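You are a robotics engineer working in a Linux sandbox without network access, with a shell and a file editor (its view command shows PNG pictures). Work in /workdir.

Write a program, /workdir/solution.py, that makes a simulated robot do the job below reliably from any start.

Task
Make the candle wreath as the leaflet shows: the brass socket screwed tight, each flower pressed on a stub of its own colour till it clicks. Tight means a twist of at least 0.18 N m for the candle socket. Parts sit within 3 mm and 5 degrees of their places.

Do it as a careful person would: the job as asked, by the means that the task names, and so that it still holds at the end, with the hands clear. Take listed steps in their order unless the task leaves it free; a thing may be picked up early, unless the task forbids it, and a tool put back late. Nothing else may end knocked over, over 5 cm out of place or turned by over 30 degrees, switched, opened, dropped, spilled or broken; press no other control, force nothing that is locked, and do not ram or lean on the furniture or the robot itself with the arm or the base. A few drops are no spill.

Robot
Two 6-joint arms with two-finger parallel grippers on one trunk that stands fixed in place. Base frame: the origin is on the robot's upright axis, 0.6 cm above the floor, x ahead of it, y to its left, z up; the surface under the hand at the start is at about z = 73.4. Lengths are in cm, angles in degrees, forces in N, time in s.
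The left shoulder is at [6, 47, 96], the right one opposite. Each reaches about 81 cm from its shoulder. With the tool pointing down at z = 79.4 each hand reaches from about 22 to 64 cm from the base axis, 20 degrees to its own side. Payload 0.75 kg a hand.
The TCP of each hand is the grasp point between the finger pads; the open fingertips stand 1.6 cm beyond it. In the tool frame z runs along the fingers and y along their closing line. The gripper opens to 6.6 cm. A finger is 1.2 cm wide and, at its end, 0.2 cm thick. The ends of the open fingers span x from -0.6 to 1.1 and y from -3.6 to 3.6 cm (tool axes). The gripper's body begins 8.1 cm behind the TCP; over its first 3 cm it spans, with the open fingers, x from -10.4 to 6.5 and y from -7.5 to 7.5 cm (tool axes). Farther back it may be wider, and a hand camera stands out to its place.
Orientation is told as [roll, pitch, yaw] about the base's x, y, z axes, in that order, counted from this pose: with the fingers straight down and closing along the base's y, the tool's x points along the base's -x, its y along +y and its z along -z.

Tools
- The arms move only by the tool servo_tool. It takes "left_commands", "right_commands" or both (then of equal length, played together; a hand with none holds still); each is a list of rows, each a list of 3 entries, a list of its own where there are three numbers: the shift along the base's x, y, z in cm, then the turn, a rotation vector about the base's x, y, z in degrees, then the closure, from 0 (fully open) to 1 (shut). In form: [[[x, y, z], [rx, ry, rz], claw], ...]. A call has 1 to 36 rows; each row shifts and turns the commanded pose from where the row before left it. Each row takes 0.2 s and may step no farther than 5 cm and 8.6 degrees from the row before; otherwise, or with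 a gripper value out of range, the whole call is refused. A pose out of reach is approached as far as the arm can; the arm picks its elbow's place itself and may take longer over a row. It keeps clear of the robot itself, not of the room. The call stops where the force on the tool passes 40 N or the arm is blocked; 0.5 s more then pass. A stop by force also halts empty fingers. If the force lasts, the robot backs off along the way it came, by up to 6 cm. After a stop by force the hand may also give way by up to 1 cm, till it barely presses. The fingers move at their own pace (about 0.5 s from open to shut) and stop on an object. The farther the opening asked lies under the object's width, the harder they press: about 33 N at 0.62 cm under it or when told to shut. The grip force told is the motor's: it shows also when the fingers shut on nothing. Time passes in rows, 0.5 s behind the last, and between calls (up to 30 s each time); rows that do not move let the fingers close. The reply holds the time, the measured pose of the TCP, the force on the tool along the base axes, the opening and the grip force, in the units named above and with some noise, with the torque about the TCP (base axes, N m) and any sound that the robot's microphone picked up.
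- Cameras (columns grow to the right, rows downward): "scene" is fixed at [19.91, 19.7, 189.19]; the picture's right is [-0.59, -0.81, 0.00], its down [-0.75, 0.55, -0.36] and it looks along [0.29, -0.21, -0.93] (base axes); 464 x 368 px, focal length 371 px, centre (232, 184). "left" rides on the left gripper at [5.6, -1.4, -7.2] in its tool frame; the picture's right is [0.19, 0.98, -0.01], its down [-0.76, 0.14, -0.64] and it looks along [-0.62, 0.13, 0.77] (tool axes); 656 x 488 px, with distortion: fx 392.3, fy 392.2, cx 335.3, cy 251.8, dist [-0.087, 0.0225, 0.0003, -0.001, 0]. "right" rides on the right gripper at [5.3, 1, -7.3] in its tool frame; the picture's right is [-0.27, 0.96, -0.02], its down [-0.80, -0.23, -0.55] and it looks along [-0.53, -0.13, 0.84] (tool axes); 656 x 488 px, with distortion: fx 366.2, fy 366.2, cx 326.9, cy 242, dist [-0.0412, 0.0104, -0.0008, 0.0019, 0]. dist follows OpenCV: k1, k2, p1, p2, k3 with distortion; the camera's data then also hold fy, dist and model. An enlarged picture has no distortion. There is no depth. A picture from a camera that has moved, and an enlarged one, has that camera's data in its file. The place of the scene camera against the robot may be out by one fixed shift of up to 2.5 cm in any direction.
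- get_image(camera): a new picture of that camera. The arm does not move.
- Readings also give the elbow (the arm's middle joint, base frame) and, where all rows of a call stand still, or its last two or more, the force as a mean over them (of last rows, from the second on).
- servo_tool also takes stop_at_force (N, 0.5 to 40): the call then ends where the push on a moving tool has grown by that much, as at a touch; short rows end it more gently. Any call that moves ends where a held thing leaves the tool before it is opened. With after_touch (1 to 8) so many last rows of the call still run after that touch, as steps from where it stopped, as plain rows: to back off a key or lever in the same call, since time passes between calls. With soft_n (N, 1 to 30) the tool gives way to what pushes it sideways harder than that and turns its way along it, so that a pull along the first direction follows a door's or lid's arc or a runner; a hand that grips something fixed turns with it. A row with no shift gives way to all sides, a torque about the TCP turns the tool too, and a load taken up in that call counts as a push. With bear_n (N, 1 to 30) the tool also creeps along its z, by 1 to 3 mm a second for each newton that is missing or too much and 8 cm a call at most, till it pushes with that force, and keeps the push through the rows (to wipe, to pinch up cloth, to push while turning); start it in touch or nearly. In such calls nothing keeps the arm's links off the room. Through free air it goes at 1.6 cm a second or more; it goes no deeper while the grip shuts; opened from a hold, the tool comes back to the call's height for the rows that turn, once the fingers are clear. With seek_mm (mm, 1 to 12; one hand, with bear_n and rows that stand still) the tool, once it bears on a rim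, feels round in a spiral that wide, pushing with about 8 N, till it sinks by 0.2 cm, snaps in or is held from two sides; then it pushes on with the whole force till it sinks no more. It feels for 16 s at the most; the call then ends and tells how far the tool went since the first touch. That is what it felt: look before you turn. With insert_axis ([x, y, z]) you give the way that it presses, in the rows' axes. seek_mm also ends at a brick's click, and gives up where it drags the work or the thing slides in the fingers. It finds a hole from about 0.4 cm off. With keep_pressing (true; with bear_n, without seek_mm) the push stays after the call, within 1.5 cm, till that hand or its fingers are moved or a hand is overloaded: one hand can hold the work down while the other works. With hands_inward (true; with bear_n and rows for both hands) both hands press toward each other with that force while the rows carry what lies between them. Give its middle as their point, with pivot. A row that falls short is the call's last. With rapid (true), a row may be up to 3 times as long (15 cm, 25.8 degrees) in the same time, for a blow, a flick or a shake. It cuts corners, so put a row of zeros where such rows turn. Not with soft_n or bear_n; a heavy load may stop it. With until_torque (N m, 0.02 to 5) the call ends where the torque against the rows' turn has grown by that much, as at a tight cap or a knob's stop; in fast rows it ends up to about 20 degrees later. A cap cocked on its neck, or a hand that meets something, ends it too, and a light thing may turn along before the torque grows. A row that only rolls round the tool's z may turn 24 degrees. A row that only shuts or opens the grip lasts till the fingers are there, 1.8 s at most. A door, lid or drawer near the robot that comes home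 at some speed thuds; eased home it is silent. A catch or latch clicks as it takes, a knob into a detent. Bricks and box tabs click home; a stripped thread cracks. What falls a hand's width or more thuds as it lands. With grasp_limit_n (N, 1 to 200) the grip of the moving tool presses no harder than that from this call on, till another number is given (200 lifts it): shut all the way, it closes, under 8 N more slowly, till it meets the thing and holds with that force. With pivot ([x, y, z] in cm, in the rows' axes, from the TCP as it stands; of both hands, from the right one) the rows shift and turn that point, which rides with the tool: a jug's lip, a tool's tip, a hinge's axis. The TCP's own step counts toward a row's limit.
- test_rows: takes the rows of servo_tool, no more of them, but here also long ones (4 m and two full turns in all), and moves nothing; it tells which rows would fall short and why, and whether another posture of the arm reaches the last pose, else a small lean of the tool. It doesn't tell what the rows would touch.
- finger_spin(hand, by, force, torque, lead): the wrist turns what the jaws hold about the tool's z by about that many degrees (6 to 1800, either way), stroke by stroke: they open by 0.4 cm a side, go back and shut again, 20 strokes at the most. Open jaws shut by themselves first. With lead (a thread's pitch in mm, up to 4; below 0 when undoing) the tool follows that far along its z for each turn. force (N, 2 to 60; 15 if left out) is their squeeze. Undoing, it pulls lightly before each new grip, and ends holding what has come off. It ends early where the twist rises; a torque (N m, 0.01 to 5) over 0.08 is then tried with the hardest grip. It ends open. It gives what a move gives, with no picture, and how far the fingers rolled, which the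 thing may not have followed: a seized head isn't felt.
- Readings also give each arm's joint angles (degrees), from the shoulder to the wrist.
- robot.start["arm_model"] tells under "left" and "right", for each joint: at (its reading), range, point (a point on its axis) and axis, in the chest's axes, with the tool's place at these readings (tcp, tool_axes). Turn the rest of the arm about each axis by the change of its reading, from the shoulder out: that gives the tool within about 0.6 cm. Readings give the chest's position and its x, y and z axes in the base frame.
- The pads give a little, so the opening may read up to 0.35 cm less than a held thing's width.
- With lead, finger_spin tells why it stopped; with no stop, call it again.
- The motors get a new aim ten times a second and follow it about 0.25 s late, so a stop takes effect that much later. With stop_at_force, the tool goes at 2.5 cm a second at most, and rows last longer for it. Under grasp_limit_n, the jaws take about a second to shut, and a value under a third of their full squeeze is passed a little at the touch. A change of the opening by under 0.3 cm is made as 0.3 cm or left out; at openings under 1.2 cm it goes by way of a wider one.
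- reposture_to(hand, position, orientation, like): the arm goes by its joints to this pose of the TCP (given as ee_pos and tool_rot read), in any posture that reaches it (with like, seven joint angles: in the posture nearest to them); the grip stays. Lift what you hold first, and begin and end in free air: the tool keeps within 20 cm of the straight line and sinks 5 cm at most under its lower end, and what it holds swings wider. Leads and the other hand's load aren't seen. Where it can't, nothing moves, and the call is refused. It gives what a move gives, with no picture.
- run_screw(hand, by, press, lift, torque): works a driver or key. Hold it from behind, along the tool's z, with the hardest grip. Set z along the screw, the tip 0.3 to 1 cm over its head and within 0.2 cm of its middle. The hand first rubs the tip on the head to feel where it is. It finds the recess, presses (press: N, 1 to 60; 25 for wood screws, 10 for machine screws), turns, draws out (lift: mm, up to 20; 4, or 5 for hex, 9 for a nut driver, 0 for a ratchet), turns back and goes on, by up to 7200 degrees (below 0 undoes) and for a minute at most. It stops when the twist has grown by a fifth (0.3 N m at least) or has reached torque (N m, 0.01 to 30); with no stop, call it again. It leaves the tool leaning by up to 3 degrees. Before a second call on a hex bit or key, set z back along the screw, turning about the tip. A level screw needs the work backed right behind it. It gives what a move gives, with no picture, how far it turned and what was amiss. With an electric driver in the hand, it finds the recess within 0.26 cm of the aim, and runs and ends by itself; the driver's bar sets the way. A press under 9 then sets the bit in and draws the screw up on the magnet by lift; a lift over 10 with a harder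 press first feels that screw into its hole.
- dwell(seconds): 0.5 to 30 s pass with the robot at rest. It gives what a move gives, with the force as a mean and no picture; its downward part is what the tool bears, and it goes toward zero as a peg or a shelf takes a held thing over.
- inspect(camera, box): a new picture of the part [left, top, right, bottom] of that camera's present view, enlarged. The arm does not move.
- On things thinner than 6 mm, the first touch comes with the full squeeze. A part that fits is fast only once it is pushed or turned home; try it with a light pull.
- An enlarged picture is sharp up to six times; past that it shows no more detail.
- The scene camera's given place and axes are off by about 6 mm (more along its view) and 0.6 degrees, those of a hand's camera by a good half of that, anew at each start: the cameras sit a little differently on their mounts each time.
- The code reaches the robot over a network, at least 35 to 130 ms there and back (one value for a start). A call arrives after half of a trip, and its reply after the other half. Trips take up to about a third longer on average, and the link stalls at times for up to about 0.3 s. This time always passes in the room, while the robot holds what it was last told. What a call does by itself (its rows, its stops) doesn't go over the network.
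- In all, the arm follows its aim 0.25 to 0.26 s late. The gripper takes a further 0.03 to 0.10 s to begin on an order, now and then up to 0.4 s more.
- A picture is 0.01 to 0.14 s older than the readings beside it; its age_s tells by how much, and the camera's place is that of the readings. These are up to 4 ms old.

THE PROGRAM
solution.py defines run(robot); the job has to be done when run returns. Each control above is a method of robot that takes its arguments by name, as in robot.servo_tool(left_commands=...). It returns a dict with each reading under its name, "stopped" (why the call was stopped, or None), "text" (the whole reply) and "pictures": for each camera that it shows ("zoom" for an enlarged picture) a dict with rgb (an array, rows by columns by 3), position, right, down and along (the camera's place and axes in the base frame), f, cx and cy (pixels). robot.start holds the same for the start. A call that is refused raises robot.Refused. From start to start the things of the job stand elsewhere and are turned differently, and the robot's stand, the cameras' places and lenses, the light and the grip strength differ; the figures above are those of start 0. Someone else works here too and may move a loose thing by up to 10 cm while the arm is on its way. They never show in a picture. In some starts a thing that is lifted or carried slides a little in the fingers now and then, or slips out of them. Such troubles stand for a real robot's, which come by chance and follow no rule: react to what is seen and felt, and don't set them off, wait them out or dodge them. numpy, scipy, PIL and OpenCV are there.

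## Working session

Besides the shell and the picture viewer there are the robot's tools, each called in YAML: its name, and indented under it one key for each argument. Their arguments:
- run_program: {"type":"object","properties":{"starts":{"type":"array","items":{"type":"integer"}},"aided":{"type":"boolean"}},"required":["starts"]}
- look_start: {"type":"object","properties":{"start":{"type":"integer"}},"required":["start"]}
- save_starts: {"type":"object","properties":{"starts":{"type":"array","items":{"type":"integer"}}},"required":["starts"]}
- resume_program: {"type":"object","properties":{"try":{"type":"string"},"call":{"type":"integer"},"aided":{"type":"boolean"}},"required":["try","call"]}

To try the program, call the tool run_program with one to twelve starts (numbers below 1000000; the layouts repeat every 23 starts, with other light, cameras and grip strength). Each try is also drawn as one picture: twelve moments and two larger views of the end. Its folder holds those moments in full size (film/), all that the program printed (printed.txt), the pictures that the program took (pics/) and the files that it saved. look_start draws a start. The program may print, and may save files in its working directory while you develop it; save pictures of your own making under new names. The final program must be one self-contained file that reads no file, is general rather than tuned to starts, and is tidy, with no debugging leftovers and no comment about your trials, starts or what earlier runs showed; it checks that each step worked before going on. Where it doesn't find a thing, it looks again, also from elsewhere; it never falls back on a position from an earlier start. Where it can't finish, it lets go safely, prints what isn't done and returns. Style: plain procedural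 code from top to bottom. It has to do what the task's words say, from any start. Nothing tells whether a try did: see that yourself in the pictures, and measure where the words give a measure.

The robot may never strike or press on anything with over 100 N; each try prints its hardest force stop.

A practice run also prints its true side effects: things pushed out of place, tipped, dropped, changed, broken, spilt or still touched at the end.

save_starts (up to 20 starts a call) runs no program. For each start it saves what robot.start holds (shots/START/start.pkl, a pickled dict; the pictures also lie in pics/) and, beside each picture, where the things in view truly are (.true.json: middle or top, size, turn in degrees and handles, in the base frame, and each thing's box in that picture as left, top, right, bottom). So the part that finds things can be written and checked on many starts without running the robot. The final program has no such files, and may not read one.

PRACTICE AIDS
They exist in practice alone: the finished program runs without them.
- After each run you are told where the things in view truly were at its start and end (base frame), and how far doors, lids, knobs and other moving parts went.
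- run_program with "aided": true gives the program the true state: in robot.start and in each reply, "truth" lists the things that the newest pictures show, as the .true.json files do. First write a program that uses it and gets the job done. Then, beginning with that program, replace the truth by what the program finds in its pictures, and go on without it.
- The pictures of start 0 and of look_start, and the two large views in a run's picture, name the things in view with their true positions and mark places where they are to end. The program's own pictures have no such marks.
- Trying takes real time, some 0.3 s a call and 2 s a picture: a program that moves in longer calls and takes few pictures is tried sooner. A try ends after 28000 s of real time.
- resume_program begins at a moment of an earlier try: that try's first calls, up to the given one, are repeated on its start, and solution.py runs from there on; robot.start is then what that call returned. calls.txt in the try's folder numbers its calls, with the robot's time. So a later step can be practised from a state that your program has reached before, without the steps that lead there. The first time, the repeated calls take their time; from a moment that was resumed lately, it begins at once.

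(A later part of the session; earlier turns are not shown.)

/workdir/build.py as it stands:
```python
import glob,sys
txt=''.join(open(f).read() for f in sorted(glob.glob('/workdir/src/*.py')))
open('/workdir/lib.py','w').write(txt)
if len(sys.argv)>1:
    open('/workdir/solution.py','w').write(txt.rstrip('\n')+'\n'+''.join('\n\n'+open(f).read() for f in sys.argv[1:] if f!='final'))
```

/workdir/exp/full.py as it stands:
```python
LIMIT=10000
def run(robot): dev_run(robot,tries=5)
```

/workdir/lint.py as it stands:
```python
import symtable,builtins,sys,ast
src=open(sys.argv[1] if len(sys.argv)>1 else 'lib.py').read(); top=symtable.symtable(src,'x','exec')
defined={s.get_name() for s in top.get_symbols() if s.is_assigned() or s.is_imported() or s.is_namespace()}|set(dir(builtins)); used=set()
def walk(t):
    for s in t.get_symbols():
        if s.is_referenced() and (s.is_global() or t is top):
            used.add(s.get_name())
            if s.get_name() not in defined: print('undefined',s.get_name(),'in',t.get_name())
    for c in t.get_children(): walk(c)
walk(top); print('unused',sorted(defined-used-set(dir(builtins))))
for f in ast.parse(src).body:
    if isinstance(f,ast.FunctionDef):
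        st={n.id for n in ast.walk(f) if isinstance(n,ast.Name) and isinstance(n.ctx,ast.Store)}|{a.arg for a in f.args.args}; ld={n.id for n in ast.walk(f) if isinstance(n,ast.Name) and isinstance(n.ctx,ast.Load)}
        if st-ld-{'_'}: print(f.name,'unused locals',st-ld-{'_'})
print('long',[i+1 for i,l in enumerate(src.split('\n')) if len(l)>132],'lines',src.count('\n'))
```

run_program:
  starts: [105,128,151]

```text
start 105: the program ran to its end; ended at 555 s after 364 calls; force stops 0; side effects: none; picture: runs/045_start105/film.png
truly, at the start (base frame, cm): leafy arc middle [71.4, 40.5, 76.9], turned -63.0 degrees; leafy arc middle [65.6, 15.5, 76.9], turned -50.0 degrees; leafy arc middle [63.6, -16.7, 76.9], turned -119.0 degrees; leafy arc middle [64.8, -41.6, 76.9], turned 89.0 degrees; brass drip ring middle [42.5, 17.2, 76.2], turned -97.0 degrees; battery candle middle [40.9, -4.0, 78.6], turned 67.0 degrees; clear chimney middle [46.1, -32.3, 80.8], turned 4.0 degrees; purple bow middle [52.4, 31.5, 78.1], turned -166.0 degrees; pink silk flower middle [77.4, 28.5, 76.3], turned 86.0 degrees; yellow silk flower middle [40.3, -16.4, 76.3], turned 57.0 degrees; pink silk flower middle [49.0, -21.0, 77.4], turned -94.0 degrees; yellow silk flower middle [65.6, 28.6, 77.4], turned 113.0 degrees; yellow silk flower middle [42.6, -25.4, 77.4], turned -170.0 degrees; pink silk flower middle [54.2, 20.4, 77.4], turned -56.0 degrees; yellow silk flower middle [46.4, -43.3, 76.3], turned -97.0 degrees; wreath base middle [57.0, -0.2, 78.2], turned -93.0 degrees
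truly, at the end (base frame, cm): leafy arc middle [71.4, 40.5, 76.9], turned -63.0 degrees; leafy arc middle [65.6, 15.5, 76.9], turned -50.0 degrees; leafy arc middle [63.6, -16.7, 76.9], turned -119.0 degrees; leafy arc middle [64.8, -41.6, 76.9], turned 89.0 degrees; brass drip ring middle [42.5, 17.2, 76.2], turned -97.0 degrees; battery candle middle [40.9, -4.0, 78.6], turned 67.0 degrees; clear chimney middle [46.1, -32.3, 80.8], turned 4.0 degrees; purple bow middle [52.4, 31.5, 78.1], turned -166.0 degrees; pink silk flower middle [77.5, 28.5, 76.3], turned 90.0 degrees; yellow silk flower middle [40.3, -16.4, 76.3], turned 57.0 degrees; pink silk flower middle [49.0, -21.0, 77.4], turned -94.0 degrees; yellow silk flower middle [33.2, 27.5, 76.3], turned 174.0 degrees; pink silk flower middle [55.7, 43.0, 76.3], turned -173.0 degrees; yellow silk flower middle [42.6, -25.4, 77.4], turned -170.0 degrees; pink silk flower middle [54.2, 20.4, 77.4], turned -56.0 degrees; yellow silk flower middle [46.4, -43.3, 76.3], turned -97.0 degrees

738s cpu 135 mem 315

start 128: the program ran to its end; ended at 546 s after 370 calls; force stops 0; side effects: none; picture: runs/045_start128/film.png
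truly, at the start (base frame, cm): leafy arc middle [71.4, 40.5, 76.9], turned -63.0 degrees; leafy arc middle [65.6, 15.5, 76.9], turned -50.0 degrees; leafy arc middle [63.6, -16.7, 76.9], turned -119.0 degrees; leafy arc middle [64.8, -41.6, 76.9], turned 89.0 degrees; brass drip ring middle [42.5, 17.2, 76.2], turned -97.0 degrees; battery candle middle [40.9, -4.0, 78.6], turned 67.0 degrees; clear chimney middle [46.1, -32.3, 80.8], turned 4.0 degrees; purple bow middle [52.4, 31.5, 78.1], turned -166.0 degrees; pink silk flower middle [77.4, 28.5, 76.3], turned 86.0 degrees; yellow silk flower middle [40.3, -16.4, 76.3], turned 57.0 degrees; pink silk flower middle [49.0, -21.0, 77.4], turned -94.0 degrees; yellow silk flower middle [65.6, 28.6, 77.4], turned 113.0 degrees; pink silk flower middle [55.7, 43.0, 76.3], turned -173.0 degrees; yellow silk flower middle [42.6, -25.4, 77.4], turned -170.0 degrees; pink silk flower middle [54.2, 20.4, 77.4], turned -56.0 degrees; yellow silk flower middle [46.4, -43.3, 76.3], turned -97.0 degrees
truly, at the end (base frame, cm): leafy arc middle [71.4, 40.5, 76.9], turned -63.0 degrees; leafy arc middle [65.6, 15.5, 76.9], turned -50.0 degrees; leafy arc middle [63.6, -16.7, 76.9], turned -119.0 degrees; leafy arc middle [64.8, -41.6, 76.9], turned 89.0 degrees; brass drip ring middle [42.5, 17.2, 76.2], turned -97.0 degrees; battery candle middle [40.9, -4.0, 78.6], turned 67.0 degrees; clear chimney middle [46.1, -32.3, 80.8], turned 4.0 degrees; purple bow middle [52.4, 31.5, 78.1], turned -166.0 degrees; pink silk flower middle [77.4, 28.5, 76.3], turned 88.0 degrees; yellow silk flower middle [40.3, -16.4, 76.3], turned 57.0 degrees; pink silk flower middle [49.0, -21.0, 77.4], turned -94.0 degrees; yellow silk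 flower middle [33.0, 27.6, 76.3], turned 173.0 degrees; pink silk flower middle [55.7, 43.0, 76.3], turned -173.0 degrees; yellow silk flower middle [42.6, -25.4, 77.4], turned -170.0 degrees; pink silk flower middle [54.2, 20.4, 77.4], turned -56.0 degrees; yellow silk flower middle [46.4, -43.3, 76.3], turned -97.0 degrees

691s cpu 93 mem 312

start 151: the program ran to its end; ended at 530 s after 370 calls; force stops 0; side effects: none; picture: runs/045_start151/film.png
truly, at the start (base frame, cm): leafy arc middle [71.4, 40.5, 76.9], turned -63.0 degrees; leafy arc middle [65.6, 15.5, 76.9], turned -50.0 degrees; leafy arc middle [63.6, -16.7, 76.9], turned -119.0 degrees; leafy arc middle [64.8, -41.6, 76.9], turned 89.0 degrees; brass drip ring middle [42.5, 17.2, 76.2], turned -97.0 degrees; battery candle middle [40.9, -4.0, 78.6], turned 67.0 degrees; clear chimney middle [46.1, -32.3, 80.8], turned 4.0 degrees; purple bow middle [52.4, 31.5, 78.1], turned -166.0 degrees; pink silk flower middle [77.4, 28.5, 76.3], turned 86.0 degrees; yellow silk flower middle [40.3, -16.4, 76.3], turned 57.0 degrees; pink silk flower middle [49.0, -21.0, 77.4], turned -94.0 degrees; yellow silk flower middle [65.6, 28.6, 77.4], turned 113.0 degrees; pink silk flower middle [55.7, 43.0, 76.3], turned -173.0 degrees; yellow silk flower middle [42.6, -25.4, 77.4], turned -170.0 degrees; pink silk flower middle [54.2, 20.4, 77.4], turned -56.0 degrees; yellow silk flower middle [46.4, -43.3, 76.3], turned -97.0 degrees
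truly, at the end (base frame, cm): leafy arc middle [71.4, 40.5, 76.9], turned -63.0 degrees; leafy arc middle [65.6, 15.5, 76.9], turned -50.0 degrees; leafy arc middle [63.6, -16.7, 76.9], turned -119.0 degrees; leafy arc middle [64.8, -41.6, 76.9], turned 89.0 degrees; brass drip ring middle [42.5, 17.2, 76.2], turned -97.0 degrees; battery candle middle [40.9, -4.0, 78.6], turned 67.0 degrees; clear chimney middle [46.1, -32.3, 80.8], turned 4.0 degrees; purple bow middle [52.4, 31.5, 78.1], turned -166.0 degrees; pink silk flower middle [77.8, 28.3, 76.3], turned 86.0 degrees; yellow silk flower middle [40.3, -16.4, 76.3], turned 57.0 degrees; pink silk flower middle [49.0, -21.0, 77.4], turned -94.0 degrees; yellow silk flower middle [65.6, 28.6, 77.4], turned 113.0 degrees; pink silk flower middle [55.7, 43.0, 76.3], turned -173.0 degrees; yellow silk flower middle [42.6, -25.4, 77.4], turned -170.0 degrees; pink silk flower middle [54.2, 20.4, 77.4], turned -56.0 degrees; yellow silk flower middle [46.4, -43.3, 76.3], turned -97.0 degrees

698s cpu 116 mem 311
```

```bash
cd /workdir; for s in 105 128 151; do grep -E "jaws [0-3]" runs/045_start$s/trace.txt | awk '{printf "%s ",$2}'; echo;  grep -A1 -E "^ *move.*z8[01]" runs/045_start$s/trace.txt | grep "w \[[23]" | sed 's/.*tilt \([0-9.]*\).*/\1/' | tr '\n' ' '; echo; done; python3 lint.py; cp -r src tmp/src_046; python3 build.py exp/dev.py exp/trace.py exp/full.py; sed -i 's/tries=5/tries=8/' exp/full.py; python3 build.py exp/dev.py exp/trace.py exp/full.py; df -h /workdir | tail -1
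```

```text
2.65 3.2 3.19 3.22 3.22 3.2 3.24 3.21 3.19 3.19 3.2 3.22 3.2 3.26 3.25 
0.8 0.7 1.1 1.3 0.9 1.0 1.1 0.6 1.0 1.2 0.5 0.9 0.6 0.9 
2.62 3.25 3.23 3.18 3.22 3.2 3.22 3.22 3.18 3.23 3.26 3.18 3.18 3.2 3.18 
0.4 0.7 0.8 1.6 0.7 0.5 0.9 0.7 1.0 1.4 1.1 0.7 0.7 0.9 
3.31 3.31 3.33 3.31 3.36 3.25 3.28 3.28 3.31 3.33 3.25 3.31 3.28 3.31 
1.2 1.5 0.9 1.4 1.2 1.6 2.8 1.3 1.6 1.0 1.1 1.6 0.8 1.6 
unused ['run']
long [] lines 2164
/dev/vda        252G   30G   52G  37% /
```

run_program:
  starts: [111,112,114,115,116,117,118,119,120,121,122,174]

```text
start 111: the program ran to its end; ended at 1455 s after 1010 calls; force stops 0; side effects: none; picture: runs/046_start111/film.png
truly, at the start (base frame, cm): leafy arc middle [75.8, 37.4, 75.0], turned -75.0 degrees; leafy arc middle [65.2, 23.7, 76.0], turned -104.0 degrees; leafy arc middle [72.0, -28.0, 75.5], turned -158.0 degrees; leafy arc middle [63.1, -40.4, 75.6], turned -158.0 degrees; brass drip ring middle [48.2, 18.8, 75.6], turned 103.0 degrees; battery candle middle [49.8, -37.0, 78.7], turned 177.0 degrees; clear chimney middle [39.9, -40.9, 78.8], turned -61.0 degrees; purple bow middle [73.2, 26.4, 76.1], turned 7.0 degrees; pink silk flower middle [59.5, -27.4, 76.4], turned 36.0 degrees; yellow silk flower middle [40.3, -17.5, 76.4], turned -143.0 degrees; pink silk flower middle [39.0, 22.5, 75.4], turned -11.0 degrees; yellow silk flower middle [35.5, -27.7, 75.4], turned -61.0 degrees; pink silk flower middle [67.6, 42.0, 76.4], turned -135.0 degrees; yellow silk flower middle [36.6, 0.0, 75.4], turned -143.0 degrees; pink silk flower middle [55.0, 45.9, 75.4], turned 67.0 degrees; yellow silk flower middle [49.0, 33.1, 76.4], turned 53.0 degrees
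truly, at the end (base frame, cm): leafy arc middle [47.9, 0.1, 77.5], turned 134.0 degrees; leafy arc middle [57.4, 9.4, 77.5], turned -46.0 degrees; leafy arc middle [57.3, 0.0, 77.5], turned -136.0 degrees; leafy arc middle [48.1, 9.5, 77.5], turned 45.0 degrees; brass drip ring middle [52.7, 4.6, 77.0], turned 103.0 degrees; battery candle middle [52.7, 4.7, 82.0], turned -53.0 degrees; clear chimney middle [52.8, 4.7, 81.5], turned 90.0 degrees; purple bow middle [42.4, 4.8, 78.8], turned 89.0 degrees; pink silk flower middle [45.8, 1.9, 80.0], turned 95.0 degrees; yellow silk flower middle [49.8, -2.2, 80.0], turned -69.0 degrees; pink silk flower middle [50.0, 11.6, 80.0], turned -41.0 degrees; yellow silk flower middle [45.9, 7.6, 80.0], turned 89.0 degrees; pink silk flower middle [59.6, 7.4, 80.0], turned -162.0 degrees; yellow silk flower middle [59.6, 1.7, 80.0], turned -173.0 degrees; pink silk flower middle [55.5, -2.2, 80.0], turned -24.0 degrees; yellow silk flower middle [55.7, 11.5, 80.0], turned 97.0 degrees
Trying again: the arc is not where it was
ri70 so150 ar52 ar49 ar86 ar80 pi31 pi48 pi33 pi33 ye32 ye31 ye31 ye33 bo80 ca51 ch51
2579s cpu 201 mem 344

start 112: the program ran to its end; ended at 1684 s after 1118 calls; force stops 0; side effects: none; picture: runs/046_start112/film.png
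truly, at the start (base frame, cm): leafy arc middle [61.4, 41.6, 75.9], turned 147.0 degrees; leafy arc middle [70.6, 27.1, 75.2], turned 79.0 degrees; leafy arc middle [67.6, -24.5, 76.3], turned 85.0 degrees; leafy arc middle [67.4, -39.4, 76.3], turned 102.0 degrees; brass drip ring middle [44.9, 15.7, 75.9], turned 178.0 degrees; battery candle middle [56.2, -22.1, 79.2], turned 133.0 degrees; clear chimney middle [59.3, -39.8, 80.4], turned -5.0 degrees; purple bow middle [39.2, 36.0, 75.9], turned -77.0 degrees; pink silk flower middle [51.6, 15.4, 76.8], turned -109.0 degrees; yellow silk flower middle [34.8, -27.9, 75.7], turned 21.0 degrees; pink silk flower middle [37.4, 23.0, 76.8], turned -179.0 degrees; yellow silk flower middle [44.5, 27.4, 76.8], turned 70.0 degrees; pink silk flower middle [36.6, 7.4, 75.7], turned 111.0 degrees; yellow silk flower middle [37.4, -13.2, 75.7], turned 31.0 degrees; pink silk flower middle [47.7, -30.1, 76.8], turned 163.0 degrees; yellow silk flower middle [49.3, -43.0, 76.8], turned 23.0 degrees
truly, at the end (base frame, cm): leafy arc middle [57.3, -1.0, 77.9], turned -39.0 degrees; leafy arc middle [47.4, -2.0, 77.9], turned 51.0 degrees; leafy arc middle [58.3, -10.9, 77.9], turned -129.0 degrees; leafy arc middle [48.5, -11.9, 77.9], turned 141.0 degrees; brass drip ring middle [53.0, -6.4, 77.4], turned 48.0 degrees; battery candle middle [52.9, -6.4, 82.7], turned 138.0 degrees; clear chimney middle [53.0, -6.3, 82.2], turned -59.0 degrees; purple bow middle [42.0, -7.6, 79.3], turned -84.0 degrees; pink silk flower middle [49.1, 0.5, 80.6], turned -103.0 degrees; yellow silk flower middle [45.3, -4.2, 80.6], turned 79.0 degrees; pink silk flower middle [45.9, -10.2, 80.6], turned -81.0 degrees; yellow silk flower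 middle [50.7, -14.0, 80.6], turned 4.0 degrees; pink silk flower middle [59.8, -2.6, 80.6], turned 88.0 degrees; yellow silk flower middle [55.1, 1.2, 80.6], turned -66.0 degrees; pink silk flower middle [56.7, -13.4, 80.6], turned 111.0 degrees; yellow silk flower middle [60.5, -8.7, 80.6], turned 1.0 degrees
ri72 so155 ar55 ar69 ar148 ar56 pi34 pi34 pi35 pi35 ye36 ye33 ye63 ye75 bo72 ca38 ch41
2959s cpu 320 mem 358

start 114: the program ran to its end; ended at 1438 s after 981 calls; force stops 0; side effects: none; picture: runs/046_start114/film.png
truly, at the start (base frame, cm): leafy arc middle [73.4, 42.0, 76.1], turned 32.0 degrees; leafy arc middle [66.1, 20.8, 76.6], turned -74.0 degrees; leafy arc middle [65.2, -17.1, 76.6], turned 75.0 degrees; leafy arc middle [71.6, -33.7, 76.6], turned 13.0 degrees; brass drip ring middle [30.3, 19.4, 75.1], turned -173.0 degrees; battery candle middle [61.0, -27.2, 79.4], turned 122.0 degrees; clear chimney middle [34.8, -25.2, 76.9], turned -93.0 degrees; purple bow middle [41.5, 39.8, 76.1], turned 116.0 degrees; pink silk flower middle [39.4, 14.0, 76.0], turned -27.0 degrees; yellow silk flower middle [44.1, -13.5, 77.0], turned 66.0 degrees; pink silk flower middle [49.4, 34.6, 77.0], turned -17.0 degrees; yellow silk flower middle [54.4, 42.8, 77.0], turned -175.0 degrees; pink silk flower middle [60.1, 50.9, 76.0], turned 98.0 degrees; yellow silk flower middle [51.2, -41.8, 76.0], turned 157.0 degrees; pink silk flower middle [50.2, -23.6, 77.0], turned -96.0 degrees; yellow silk flower middle [61.1, -34.8, 77.0], turned 120.0 degrees
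truly, at the end (base frame, cm): leafy arc middle [49.5, 9.0, 78.1], turned 49.0 degrees; leafy arc middle [59.2, 9.7, 78.1], turned -42.0 degrees; leafy arc middle [50.1, -0.7, 78.1], turned 139.0 degrees; leafy arc middle [59.8, 0.0, 78.1], turned -131.0 degrees; brass drip ring middle [54.7, 4.4, 77.7], turned -155.0 degrees; battery candle middle [54.6, 4.4, 82.9], turned 108.0 degrees; clear chimney middle [54.8, 4.5, 82.3], turned -17.0 degrees; purple bow middle [44.0, 3.8, 79.5], turned 93.0 degrees; pink silk flower middle [51.3, 11.4, 80.8], turned -92.0 degrees; yellow silk flower middle [57.2, 11.8, 80.8], turned 144.0 degrees; pink silk flower middle [58.1, -2.5, 80.8], turned 14.0 degrees; yellow silk flower middle [62.0, 2.0, 80.8], turned 98.0 degrees; pink silk flower middle [61.6, 7.9, 80.8], turned 102.0 degrees; yellow silk flower middle [47.4, 7.0, 80.8], turned 133.0 degrees; pink silk flower middle [47.7, 1.1, 80.8], turned -17.0 degrees; yellow silk flower middle [52.2, -2.8, 80.8], turned 125.0 degrees
Trying again: the ring is not where it was
ri88 so133 ar39 ar73 ar52 ar38 pi35 pi47 pi35 pi35 ye35 ye31 ye32 ye60 bo50 ca38 ch93
2791s cpu 210 mem 352

start 115: the program ran to its end; ended at 1594 s after 1060 calls; force stops 0; side effects: none; picture: runs/046_start115/film.png
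truly, at the start (base frame, cm): leafy arc middle [68.5, 41.7, 75.2], turned 121.0 degrees; leafy arc middle [62.1, 20.5, 75.6], turned -134.0 degrees; leafy arc middle [67.9, -24.6, 75.6], turned -17.0 degrees; leafy arc middle [73.6, -40.1, 74.5], turned 86.0 degrees; brass drip ring middle [42.0, 24.7, 75.1], turned 8.0 degrees; battery candle middle [36.6, -6.1, 77.3], turned 55.0 degrees; clear chimney middle [48.9, -27.4, 79.5], turned 79.0 degrees; purple bow middle [47.0, 31.5, 76.8], turned -97.0 degrees; pink silk flower middle [37.4, 10.6, 75.0], turned -128.0 degrees; yellow silk flower middle [38.9, -34.2, 75.0], turned -61.0 degrees; pink silk flower middle [57.4, -39.6, 76.0], turned 176.0 degrees; yellow silk flower middle [39.1, -17.7, 75.0], turned 48.0 degrees; pink silk flower middle [48.3, -36.0, 76.0], turned -27.0 degrees; yellow silk flower middle [39.6, 40.6, 76.0], turned 147.0 degrees; pink silk flower middle [50.9, 46.3, 75.0], turned 167.0 degrees; yellow silk flower middle [56.4, 23.8, 76.0], turned -147.0 degrees
truly, at the end (base frame, cm): leafy arc middle [47.4, 7.1, 77.1], turned 51.0 degrees; leafy arc middle [57.8, -1.9, 77.1], turned -131.0 degrees; leafy arc middle [57.0, 7.8, 77.1], turned -40.0 degrees; leafy arc middle [48.2, -2.6, 77.1], turned 139.0 degrees; brass drip ring middle [52.7, 2.5, 76.7], turned -6.0 degrees; battery candle middle [52.6, 2.5, 81.8], turned 74.0 degrees; clear chimney middle [52.7, 2.6, 81.3], turned -84.0 degrees; purple bow middle [42.0, 1.8, 78.5], turned -86.0 degrees; pink silk flower middle [49.2, 9.4, 79.8], turned 163.0 degrees; yellow silk flower middle [45.3, 5.0, 79.8], turned 64.0 degrees; pink silk flower middle [56.1, -4.3, 79.8], turned -104.0 degrees; yellow silk flower middle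 [50.2, -4.7, 79.8], turned -6.0 degrees; pink silk flower middle [45.8, -0.9, 79.8], turned -53.0 degrees; yellow silk flower middle [59.9, 0.2, 79.8], turned -166.0 degrees; pink silk flower middle [59.5, 6.0, 79.8], turned 61.0 degrees; yellow silk flower middle [55.0, 9.9, 79.8], turned -168.0 degrees
ri70 so145 ar58 ar93 ar55 ar61 pi69 pi32 pi34 pi33 ye47 ye34 ye37 ye35 bo49 ca37 ch103
2924s cpu 215 mem 339

start 116: the program ran to its end; ended at 1684 s after 1164 calls; force stops 0; side effects: none; picture: runs/046_start116/film.png
truly, at the start (base frame, cm): leafy arc middle [77.5, 39.7, 76.8], turned 103.0 degrees; leafy arc middle [74.2, 22.3, 76.8], turned -48.0 degrees; leafy arc middle [69.0, -11.7, 76.8], turned -46.0 degrees; leafy arc middle [70.7, -34.2, 76.8], turned 9.0 degrees; brass drip ring middle [36.4, 25.5, 75.3], turned -32.0 degrees; battery candle middle [44.9, 0.9, 78.6], turned -93.0 degrees; clear chimney middle [47.2, -33.5, 80.9], turned 58.0 degrees; purple bow middle [60.1, 50.3, 76.4], turned -80.0 degrees; pink silk flower middle [51.8, 44.1, 77.3], turned 20.0 degrees; yellow silk flower middle [59.5, 26.9, 77.3], turned 175.0 degrees; pink silk flower middle [47.7, 22.4, 76.2], turned 173.0 degrees; yellow silk flower middle [48.2, -8.7, 77.3], turned -46.0 degrees; pink silk flower middle [52.9, -21.0, 77.3], turned 162.0 degrees; yellow silk flower middle [57.5, -38.7, 76.2], turned 171.0 degrees; pink silk flower middle [72.8, 52.2, 76.2], turned -10.0 degrees; yellow silk flower middle [44.9, -28.1, 77.3], turned 56.0 degrees
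truly, at the end (base frame, cm): leafy arc middle [56.9, 14.7, 78.4], turned 44.0 degrees; leafy arc middle [66.7, 14.5, 78.4], turned -47.0 degrees; leafy arc middle [56.7, 4.8, 78.4], turned 133.0 degrees; leafy arc middle [66.5, 4.6, 78.4], turned -137.0 degrees; brass drip ring middle [61.7, 9.5, 78.0], turned 56.0 degrees; battery candle middle [61.7, 9.6, 83.2], turned -110.0 degrees; clear chimney middle [61.8, 9.5, 82.7], turned 159.0 degrees; purple bow middle [50.8, 9.9, 79.8], turned 88.0 degrees; pink silk flower middle [64.5, 2.3, 81.1], turned -57.0 degrees; yellow silk flower middle [64.9, 16.8, 81.1], turned 53.0 degrees; pink silk flower middle [58.9, 16.9, 81.1], turned 83.0 degrees; yellow silk flower middle [68.9, 6.4, 81.1], turned -31.0 degrees; pink silk flower middle [54.4, 6.8, 81.1], turned -63.0 degrees; yellow silk flower middle [58.5, 2.4, 81.1], turned -22.0 degrees; pink silk flower middle [69.0, 12.4, 81.1], turned -26.0 degrees; yellow silk flower middle [54.5, 12.8, 81.1], turned 151.0 degrees
Trying again: the arc is not where it was
ri71 so121 ar38 ar76 ar96 ar83 pi59 pi34 pi46 pi65 ye32 ye33 ye77 ye66 bo87 ca40 ch73
3226s cpu 257 mem 372

start 117: the program ran to its end; ended at 1548 s after 1043 calls; force stops 0; side effects: none; picture: runs/046_start117/film.png
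truly, at the start (base frame, cm): leafy arc middle [38.8, 28.4, 76.0], turned 88.0 degrees; leafy arc middle [72.9, 17.8, 76.1], turned 45.0 degrees; leafy arc middle [58.1, -34.0, 76.6], turned 70.0 degrees; leafy arc middle [62.8, -51.3, 76.6], turned 132.0 degrees; brass drip ring middle [48.8, 14.8, 76.1], turned -172.0 degrees; battery candle middle [32.3, -25.9, 78.3], turned -147.0 degrees; clear chimney middle [35.9, -43.1, 80.6], turned 120.0 degrees; purple bow middle [51.8, 28.9, 76.1], turned 125.0 degrees; pink silk flower middle [39.0, -36.0, 77.1], turned -42.0 degrees; yellow silk flower middle [61.0, 8.7, 77.1], turned 73.0 degrees; pink silk flower middle [36.8, -1.1, 76.0], turned -76.0 degrees; yellow silk flower middle [35.2, -18.6, 76.0], turned -143.0 degrees; pink silk flower middle [63.2, 28.3, 77.1], turned 153.0 degrees; yellow silk flower middle [32.9, -55.1, 76.0], turned 155.0 degrees; pink silk flower middle [62.9, 20.3, 77.1], turned -128.0 degrees; yellow silk flower middle [45.0, -53.2, 77.1], turned 172.0 degrees
truly, at the end (base frame, cm): leafy arc middle [45.3, -6.0, 78.1], turned 39.0 degrees; leafy arc middle [44.2, -15.8, 78.1], turned 129.0 degrees; leafy arc middle [54.0, -16.9, 78.1], turned -141.0 degrees; leafy arc middle [55.1, -7.0, 78.1], turned -51.0 degrees; brass drip ring middle [49.7, -11.5, 77.7], turned -89.0 degrees; battery candle middle [49.7, -11.4, 82.9], turned -153.0 degrees; clear chimney middle [49.8, -11.5, 82.4], turned 140.0 degrees; purple bow middle [38.9, -10.3, 79.6], turned 84.0 degrees; pink silk flower middle [51.9, -19.0, 80.9], turned 32.0 degrees; yellow silk flower middle [42.8, -7.7, 80.9], turned 50.0 degrees; pink silk flower middle [57.2, -9.2, 80.9], turned -142.0 degrees; yellow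 silk flower middle [45.9, -18.4, 80.9], turned -66.0 degrees; pink silk flower middle [47.4, -3.9, 80.9], turned 117.0 degrees; yellow silk flower middle [53.4, -4.5, 80.9], turned 118.0 degrees; pink silk flower middle [42.1, -13.7, 80.9], turned 165.0 degrees; yellow silk flower middle [56.6, -15.2, 80.9], turned -76.0 degrees
Trying again: the left arm does not reach its goal
ri78 so152 ar50 ar38 ar41 ar104 pi34 pi32 pi33 pi47 ye31 ye33 ye35 ye46 bo118 ca69 ch38
2771s cpu 201 mem 359

start 118: the program ran to its end; ended at 1615 s after 1082 calls; force stops 0; side effects: none; picture: runs/046_start118/film.png
truly, at the start (base frame, cm): leafy arc middle [54.5, 46.4, 76.6], turned 52.0 degrees; leafy arc middle [49.4, 30.8, 76.6], turned -17.0 degrees; leafy arc middle [66.7, -16.3, 76.6], turned 102.0 degrees; leafy arc middle [65.7, -29.5, 76.6], turned 14.0 degrees; brass drip ring middle [34.8, 17.5, 75.1], turned 119.0 degrees; battery candle middle [46.5, -27.5, 79.5], turned -157.0 degrees; clear chimney middle [36.1, -30.4, 79.7], turned 150.0 degrees; purple bow middle [60.2, 25.9, 76.2], turned 72.0 degrees; pink silk flower middle [67.0, 44.1, 77.1], turned -91.0 degrees; yellow silk flower middle [39.1, -1.9, 76.0], turned 29.0 degrees; pink silk flower middle [45.7, -37.8, 77.1], turned -60.0 degrees; yellow silk flower middle [38.1, -13.6, 76.0], turned 176.0 degrees; pink silk flower middle [39.5, 41.3, 76.0], turned -56.0 degrees; yellow silk flower middle [47.0, 45.1, 77.1], turned 126.0 degrees; pink silk flower middle [77.3, 40.5, 76.0], turned 176.0 degrees; yellow silk flower middle [54.2, -24.6, 77.1], turned 64.0 degrees
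truly, at the end (base frame, cm): leafy arc middle [59.5, 0.9, 78.2], turned -134.0 degrees; leafy arc middle [59.3, 10.9, 78.2], turned -44.0 degrees; leafy arc middle [49.4, 0.7, 78.2], turned 135.0 degrees; leafy arc middle [49.3, 10.8, 78.2], turned 46.0 degrees; brass drip ring middle [54.4, 5.7, 77.8], turned 136.0 degrees; battery candle middle [54.4, 5.7, 83.1], turned 39.0 degrees; clear chimney middle [54.4, 5.8, 82.6], turned -28.0 degrees; purple bow middle [43.3, 5.6, 79.7], turned -89.0 degrees; pink silk flower middle [61.7, 8.9, 81.0], turned -135.0 degrees; yellow silk flower middle [61.8, 2.8, 81.0], turned 74.0 degrees; pink silk flower middle [47.0, 2.6, 81.0], turned -71.0 degrees; yellow silk flower middle [47.0, 8.7, 81.0], turned 145.0 degrees; pink silk flower middle [57.5, -1.6, 81.0], turned -173.0 degrees; yellow silk flower middle [57.4, 13.2, 81.0], turned 50.0 degrees; pink silk flower middle [51.2, 13.1, 81.0], turned 56.0 degrees; yellow silk flower middle [51.4, -1.6, 81.0], turned 56.0 degrees
ri48 so141 ar38 ar72 ar37 ar74 pi38 pi32 pi46 pi45 ye46 ye44 ye31 ye34 bo200 ca52 ch37
2967s cpu 287 mem 351

start 119: the program ran to its end; ended at 1518 s after 1051 calls; force stops 0; side effects: none; picture: runs/046_start119/film.png
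truly, at the start (base frame, cm): leafy arc middle [47.9, 34.1, 75.9], turned 180.0 degrees; leafy arc middle [61.9, 8.6, 77.0], turned -124.0 degrees; leafy arc middle [60.9, -29.9, 77.0], turned -91.0 degrees; leafy arc middle [66.8, -43.9, 77.0], turned 141.0 degrees; brass drip ring middle [45.8, 14.6, 76.5], turned -29.0 degrees; battery candle middle [36.4, -42.0, 78.6], turned 36.0 degrees; clear chimney middle [45.2, -44.4, 80.9], turned 90.0 degrees; purple bow middle [61.0, 34.3, 77.1], turned -79.0 degrees; pink silk flower middle [41.7, -31.9, 77.4], turned 80.0 degrees; yellow silk flower middle [36.5, -4.7, 76.4], turned -54.0 degrees; pink silk flower middle [38.8, 25.8, 76.4], turned 0.0 degrees; yellow silk flower middle [50.8, -32.1, 77.4], turned 115.0 degrees; pink silk flower middle [71.4, 30.2, 76.4], turned -136.0 degrees; yellow silk flower middle [49.2, -55.5, 76.4], turned 63.0 degrees; pink silk flower middle [69.7, 19.0, 76.4], turned -22.0 degrees; yellow silk flower middle [49.6, 8.6, 77.4], turned -30.0 degrees
truly, at the end (base frame, cm): leafy arc middle [46.4, -6.5, 78.5], turned 44.0 degrees; leafy arc middle [46.1, -16.0, 78.5], turned 133.0 degrees; leafy arc middle [55.9, -6.8, 78.5], turned -47.0 degrees; leafy arc middle [55.5, -16.4, 78.5], turned -137.0 degrees; brass drip ring middle [51.0, -11.5, 78.0], turned 56.0 degrees; battery candle middle [51.0, -11.5, 83.1], turned 65.0 degrees; clear chimney middle [51.1, -11.4, 82.6], turned 135.0 degrees; purple bow middle [40.6, -11.1, 79.8], turned -92.0 degrees; pink silk flower middle [58.0, -8.8, 81.1], turned 153.0 degrees; yellow silk flower middle [54.1, -4.6, 81.1], turned 17.0 degrees; pink silk flower middle [53.6, -18.5, 81.1], turned -22.0 degrees; yellow silk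 flower middle [57.8, -14.6, 81.1], turned 180.0 degrees; pink silk flower middle [48.3, -4.4, 81.1], turned 176.0 degrees; yellow silk flower middle [47.9, -18.3, 81.1], turned 89.0 degrees; pink silk flower middle [43.9, -14.1, 81.1], turned -99.0 degrees; yellow silk flower middle [44.1, -8.3, 81.1], turned -4.0 degrees
Trying again: the socket has slipped out of the fingers
ri50 so180 ar50 ar48 ar72 ar82 pi45 pi52 pi31 pi33 ye44 ye36 ye31 ye60 bo96 ca33 ch36
2808s cpu 265 mem 336

start 120: the program ran to its end; ended at 1486 s after 1036 calls; force stops 0; side effects: none; picture: runs/046_start120/film.png
truly, at the start (base frame, cm): leafy arc middle [64.3, 41.0, 76.9], turned -122.0 degrees; leafy arc middle [64.0, 22.5, 76.9], turned -65.0 degrees; leafy arc middle [63.3, -11.2, 76.9], turned -104.0 degrees; leafy arc middle [71.0, -37.8, 75.9], turned -160.0 degrees; brass drip ring middle [41.5, 25.0, 76.5], turned 63.0 degrees; battery candle middle [39.5, 4.7, 78.6], turned 155.0 degrees; clear chimney middle [41.3, -26.7, 80.8], turned 138.0 degrees; purple bow middle [73.8, 36.8, 77.1], turned 145.0 degrees; pink silk flower middle [50.7, 33.6, 77.4], turned -164.0 degrees; yellow silk flower middle [59.3, 30.7, 77.4], turned -23.0 degrees; pink silk flower middle [48.9, 50.6, 76.4], turned -153.0 degrees; yellow silk flower middle [42.1, -37.3, 76.4], turned 4.0 degrees; pink silk flower middle [59.7, 53.0, 76.4], turned 4.0 degrees; yellow silk flower middle [57.6, -38.9, 76.4], turned 26.0 degrees; pink silk flower middle [48.5, -35.4, 77.4], turned -14.0 degrees; yellow silk flower middle [41.9, -11.2, 77.4], turned -156.0 degrees
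truly, at the end (base frame, cm): leafy arc middle [58.4, 2.7, 78.4], turned -133.0 degrees; leafy arc middle [58.0, 12.2, 78.4], turned -43.0 degrees; leafy arc middle [48.9, 2.3, 78.4], turned 136.0 degrees; leafy arc middle [48.5, 11.8, 78.4], turned 47.0 degrees; brass drip ring middle [53.5, 7.2, 78.0], turned 51.0 degrees; battery candle middle [53.5, 7.2, 83.1], turned 69.0 degrees; clear chimney middle [53.6, 7.2, 82.5], turned 19.0 degrees; purple bow middle [43.0, 6.8, 79.8], turned -88.0 degrees; pink silk flower middle [56.6, 0.3, 81.1], turned 124.0 degrees; yellow silk flower middle [60.6, 4.6, 81.1], turned -78.0 degrees; pink silk flower middle [50.4, 14.1, 81.1], turned -92.0 degrees; yellow silk flower middle [46.4, 9.8, 81.1], turned -54.0 degrees; pink silk flower middle [60.4, 10.3, 81.1], turned -68.0 degrees; yellow silk flower middle [50.9, 0.1, 81.1], turned 116.0 degrees; pink silk flower middle [46.6, 4.1, 81.1], turned -41.0 degrees; yellow silk flower middle [56.1, 14.3, 81.1], turned -104.0 degrees
ri71 so152 ar39 ar38 ar73 ar60 pi58 pi46 pi31 pi33 ye32 ye63 ye33 ye56 bo68 ca50 ch63
2755s cpu 207 mem 323

start 121: the program ran to its end; ended at 1466 s after 970 calls; force stops 1, the hardest at 52 N; side effects: none; picture: runs/046_start121/film.png
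truly, at the start (base frame, cm): leafy arc middle [69.4, 41.3, 76.6], turned 104.0 degrees; leafy arc middle [63.3, 19.1, 76.9], turned -104.0 degrees; leafy arc middle [64.4, -17.1, 76.9], turned -136.0 degrees; leafy arc middle [65.9, -42.0, 76.9], turned -164.0 degrees; brass drip ring middle [59.2, 49.4, 75.5], turned 157.0 degrees; battery candle middle [52.3, -48.8, 78.7], turned 131.0 degrees; clear chimney middle [43.2, -40.5, 80.9], turned 12.0 degrees; purple bow middle [58.3, 38.6, 76.5], turned -26.0 degrees; pink silk flower middle [37.7, 30.8, 76.4], turned -117.0 degrees; yellow silk flower middle [42.8, -20.6, 77.4], turned 95.0 degrees; pink silk flower middle [38.9, 23.2, 76.4], turned -142.0 degrees; yellow silk flower middle [36.7, -27.4, 76.4], turned -135.0 degrees; pink silk flower middle [50.4, -17.7, 77.4], turned -124.0 degrees; yellow silk flower middle [47.4, 22.5, 77.4], turned -131.0 degrees; pink silk flower middle [45.1, 47.7, 76.4], turned -102.0 degrees; yellow silk flower middle [53.1, -38.2, 77.4], turned -119.0 degrees
truly, at the end (base frame, cm): leafy arc middle [47.6, -7.5, 78.5], turned 135.0 degrees; leafy arc middle [57.1, 2.4, 78.5], turned -45.0 degrees; leafy arc middle [47.5, 2.3, 78.5], turned 48.0 degrees; leafy arc middle [57.2, -7.3, 78.5], turned -134.0 degrees; brass drip ring middle [52.4, -2.5, 78.0], turned 113.0 degrees; battery candle middle [52.4, -2.6, 83.2], turned 129.0 degrees; clear chimney middle [52.5, -2.4, 82.6], turned -17.0 degrees; purple bow middle [41.7, -2.7, 79.9], turned 90.0 degrees; pink silk flower middle [49.3, 4.5, 81.1], turned -69.0 degrees; yellow silk flower middle [59.5, -5.4, 81.1], turned 132.0 degrees; pink silk flower middle [55.4, -9.6, 81.1], turned 84.0 degrees; yellow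 silk flower middle [45.3, 0.3, 81.1], turned 166.0 degrees; pink silk flower middle [59.4, 0.5, 81.1], turned 131.0 degrees; yellow silk flower middle [55.2, 4.6, 81.1], turned -98.0 degrees; pink silk flower middle [45.3, -5.6, 81.1], turned -70.0 degrees; yellow silk flower middle [49.6, -9.7, 81.1], turned 17.0 degrees
ri52 so123 ar39 ar52 ar91 ar63 pi48 pi36 pi32 pi72 ye32 ye50 ye33 ye35 bo50 ca55 ch37
2797s cpu 226 mem 361

start 122: the program ran to its end; ended at 1589 s after 1080 calls; force stops 0; side effects: none; picture: runs/046_start122/film.png
truly, at the start (base frame, cm): leafy arc middle [59.4, 27.1, 75.9], turned 85.0 degrees; leafy arc middle [60.4, 12.2, 75.9], turned 81.0 degrees; leafy arc middle [66.4, -23.3, 75.9], turned -52.0 degrees; leafy arc middle [76.5, -39.3, 74.8], turned -61.0 degrees; brass drip ring middle [45.5, 16.3, 75.4], turned -64.0 degrees; battery candle middle [38.6, -8.0, 77.5], turned 128.0 degrees; clear chimney middle [49.3, -41.0, 79.7], turned 124.0 degrees; purple bow middle [68.5, 32.9, 76.0], turned 1.0 degrees; pink silk flower middle [67.9, 24.6, 75.3], turned -72.0 degrees; yellow silk flower middle [53.0, -47.3, 76.3], turned -153.0 degrees; pink silk flower middle [39.7, 40.4, 75.3], turned 128.0 degrees; yellow silk flower middle [39.0, -21.5, 75.3], turned 118.0 degrees; pink silk flower middle [45.1, -47.6, 76.3], turned -168.0 degrees; yellow silk flower middle [39.0, -43.2, 75.3], turned -73.0 degrees; pink silk flower middle [51.0, 38.1, 75.3], turned -21.0 degrees; yellow silk flower middle [49.4, 7.8, 76.3], turned -63.0 degrees
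truly, at the end (base frame, cm): leafy arc middle [56.7, -13.2, 77.3], turned -130.0 degrees; leafy arc middle [46.6, -4.7, 77.3], turned 52.0 degrees; leafy arc middle [55.9, -3.9, 77.3], turned -40.0 degrees; leafy arc middle [47.4, -14.1, 77.3], turned 140.0 degrees; brass drip ring middle [51.7, -9.0, 76.9], turned 32.0 degrees; battery candle middle [51.7, -9.0, 81.9], turned -168.0 degrees; clear chimney middle [51.7, -8.9, 81.4], turned 175.0 degrees; purple bow middle [41.4, -10.0, 78.7], turned -84.0 degrees; pink silk flower middle [48.2, -2.4, 79.9], turned -112.0 degrees; yellow silk flower middle [58.8, -11.2, 79.9], turned 166.0 degrees; pink silk flower middle [45.1, -12.5, 79.9], turned -66.0 degrees; yellow silk flower middle [49.5, -16.1, 79.9], turned 54.0 degrees; pink silk flower middle [58.2, -5.5, 79.9], turned 164.0 degrees; yellow silk flower middle [53.8, -1.9, 79.9], turned -112.0 degrees; pink silk flower middle [55.2, -15.6, 79.9], turned -173.0 degrees; yellow silk flower middle [44.5, -6.8, 79.9], turned -39.0 degrees
ri73 so119 ar63 ar69 ar52 ar98 pi56 pi54 pi33 pi46 ye44 ye46 ye32 ye45 bo74 ca62 ch50
2814s cpu 199 mem 336

start 174: the program ran to its end; ended at 1439 s after 1004 calls; force stops 0; side effects: none; picture: runs/046_start174/film.png
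truly, at the start (base frame, cm): leafy arc middle [71.4, 40.5, 76.9], turned -63.0 degrees; leafy arc middle [65.6, 15.5, 76.9], turned -50.0 degrees; leafy arc middle [63.6, -16.7, 76.9], turned -119.0 degrees; leafy arc middle [64.8, -41.6, 76.9], turned 89.0 degrees; brass drip ring middle [42.5, 17.2, 76.2], turned -97.0 degrees; battery candle middle [40.9, -4.0, 78.6], turned 67.0 degrees; clear chimney middle [46.1, -32.3, 80.8], turned 4.0 degrees; purple bow middle [52.4, 31.5, 78.1], turned -166.0 degrees; pink silk flower middle [77.4, 28.5, 76.3], turned 86.0 degrees; yellow silk flower middle [40.3, -16.4, 76.3], turned 57.0 degrees; pink silk flower middle [49.0, -21.0, 77.4], turned -94.0 degrees; yellow silk flower middle [65.6, 28.6, 77.4], turned 113.0 degrees; pink silk flower middle [55.7, 43.0, 76.3], turned -173.0 degrees; yellow silk flower middle [42.6, -25.4, 77.4], turned -170.0 degrees; pink silk flower middle [54.2, 20.4, 77.4], turned -56.0 degrees; yellow silk flower middle [46.4, -43.3, 76.3], turned -97.0 degrees
truly, at the end (base frame, cm): leafy arc middle [50.8, 6.5, 78.4], turned 43.0 degrees; leafy arc middle [60.4, 6.1, 78.4], turned -48.0 degrees; leafy arc middle [60.0, -3.4, 78.4], turned -137.0 degrees; leafy arc middle [50.6, -3.0, 78.4], turned 133.0 degrees; brass drip ring middle [55.5, 1.5, 78.0], turned -130.0 degrees; battery candle middle [55.4, 1.5, 83.0], turned 51.0 degrees; clear chimney middle [55.5, 1.6, 82.5], turned -73.0 degrees; purple bow middle [45.0, 1.9, 79.8], turned 87.0 degrees; pink silk flower middle [48.4, -1.1, 81.0], turned 143.0 degrees; yellow silk flower middle [58.6, 8.3, 81.0], turned -5.0 degrees; pink silk flower middle [52.9, 8.5, 81.0], turned 38.0 degrees; yellow silk flower middle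 [62.3, -1.7, 81.0], turned 108.0 degrees; pink silk flower middle [58.1, -5.6, 81.0], turned 43.0 degrees; yellow silk flower middle [52.3, -5.4, 81.0], turned -96.0 degrees; pink silk flower middle [62.6, 4.1, 81.0], turned -133.0 degrees; yellow silk flower middle [48.6, 4.6, 81.0], turned -120.0 degrees
ri90 so124 ar65 ar36 ar53 ar40 pi71 pi36 pi30 pi34 ye72 ye59 ye46 ye34 bo53 ca54 ch37
2758s cpu 211 mem 321
```

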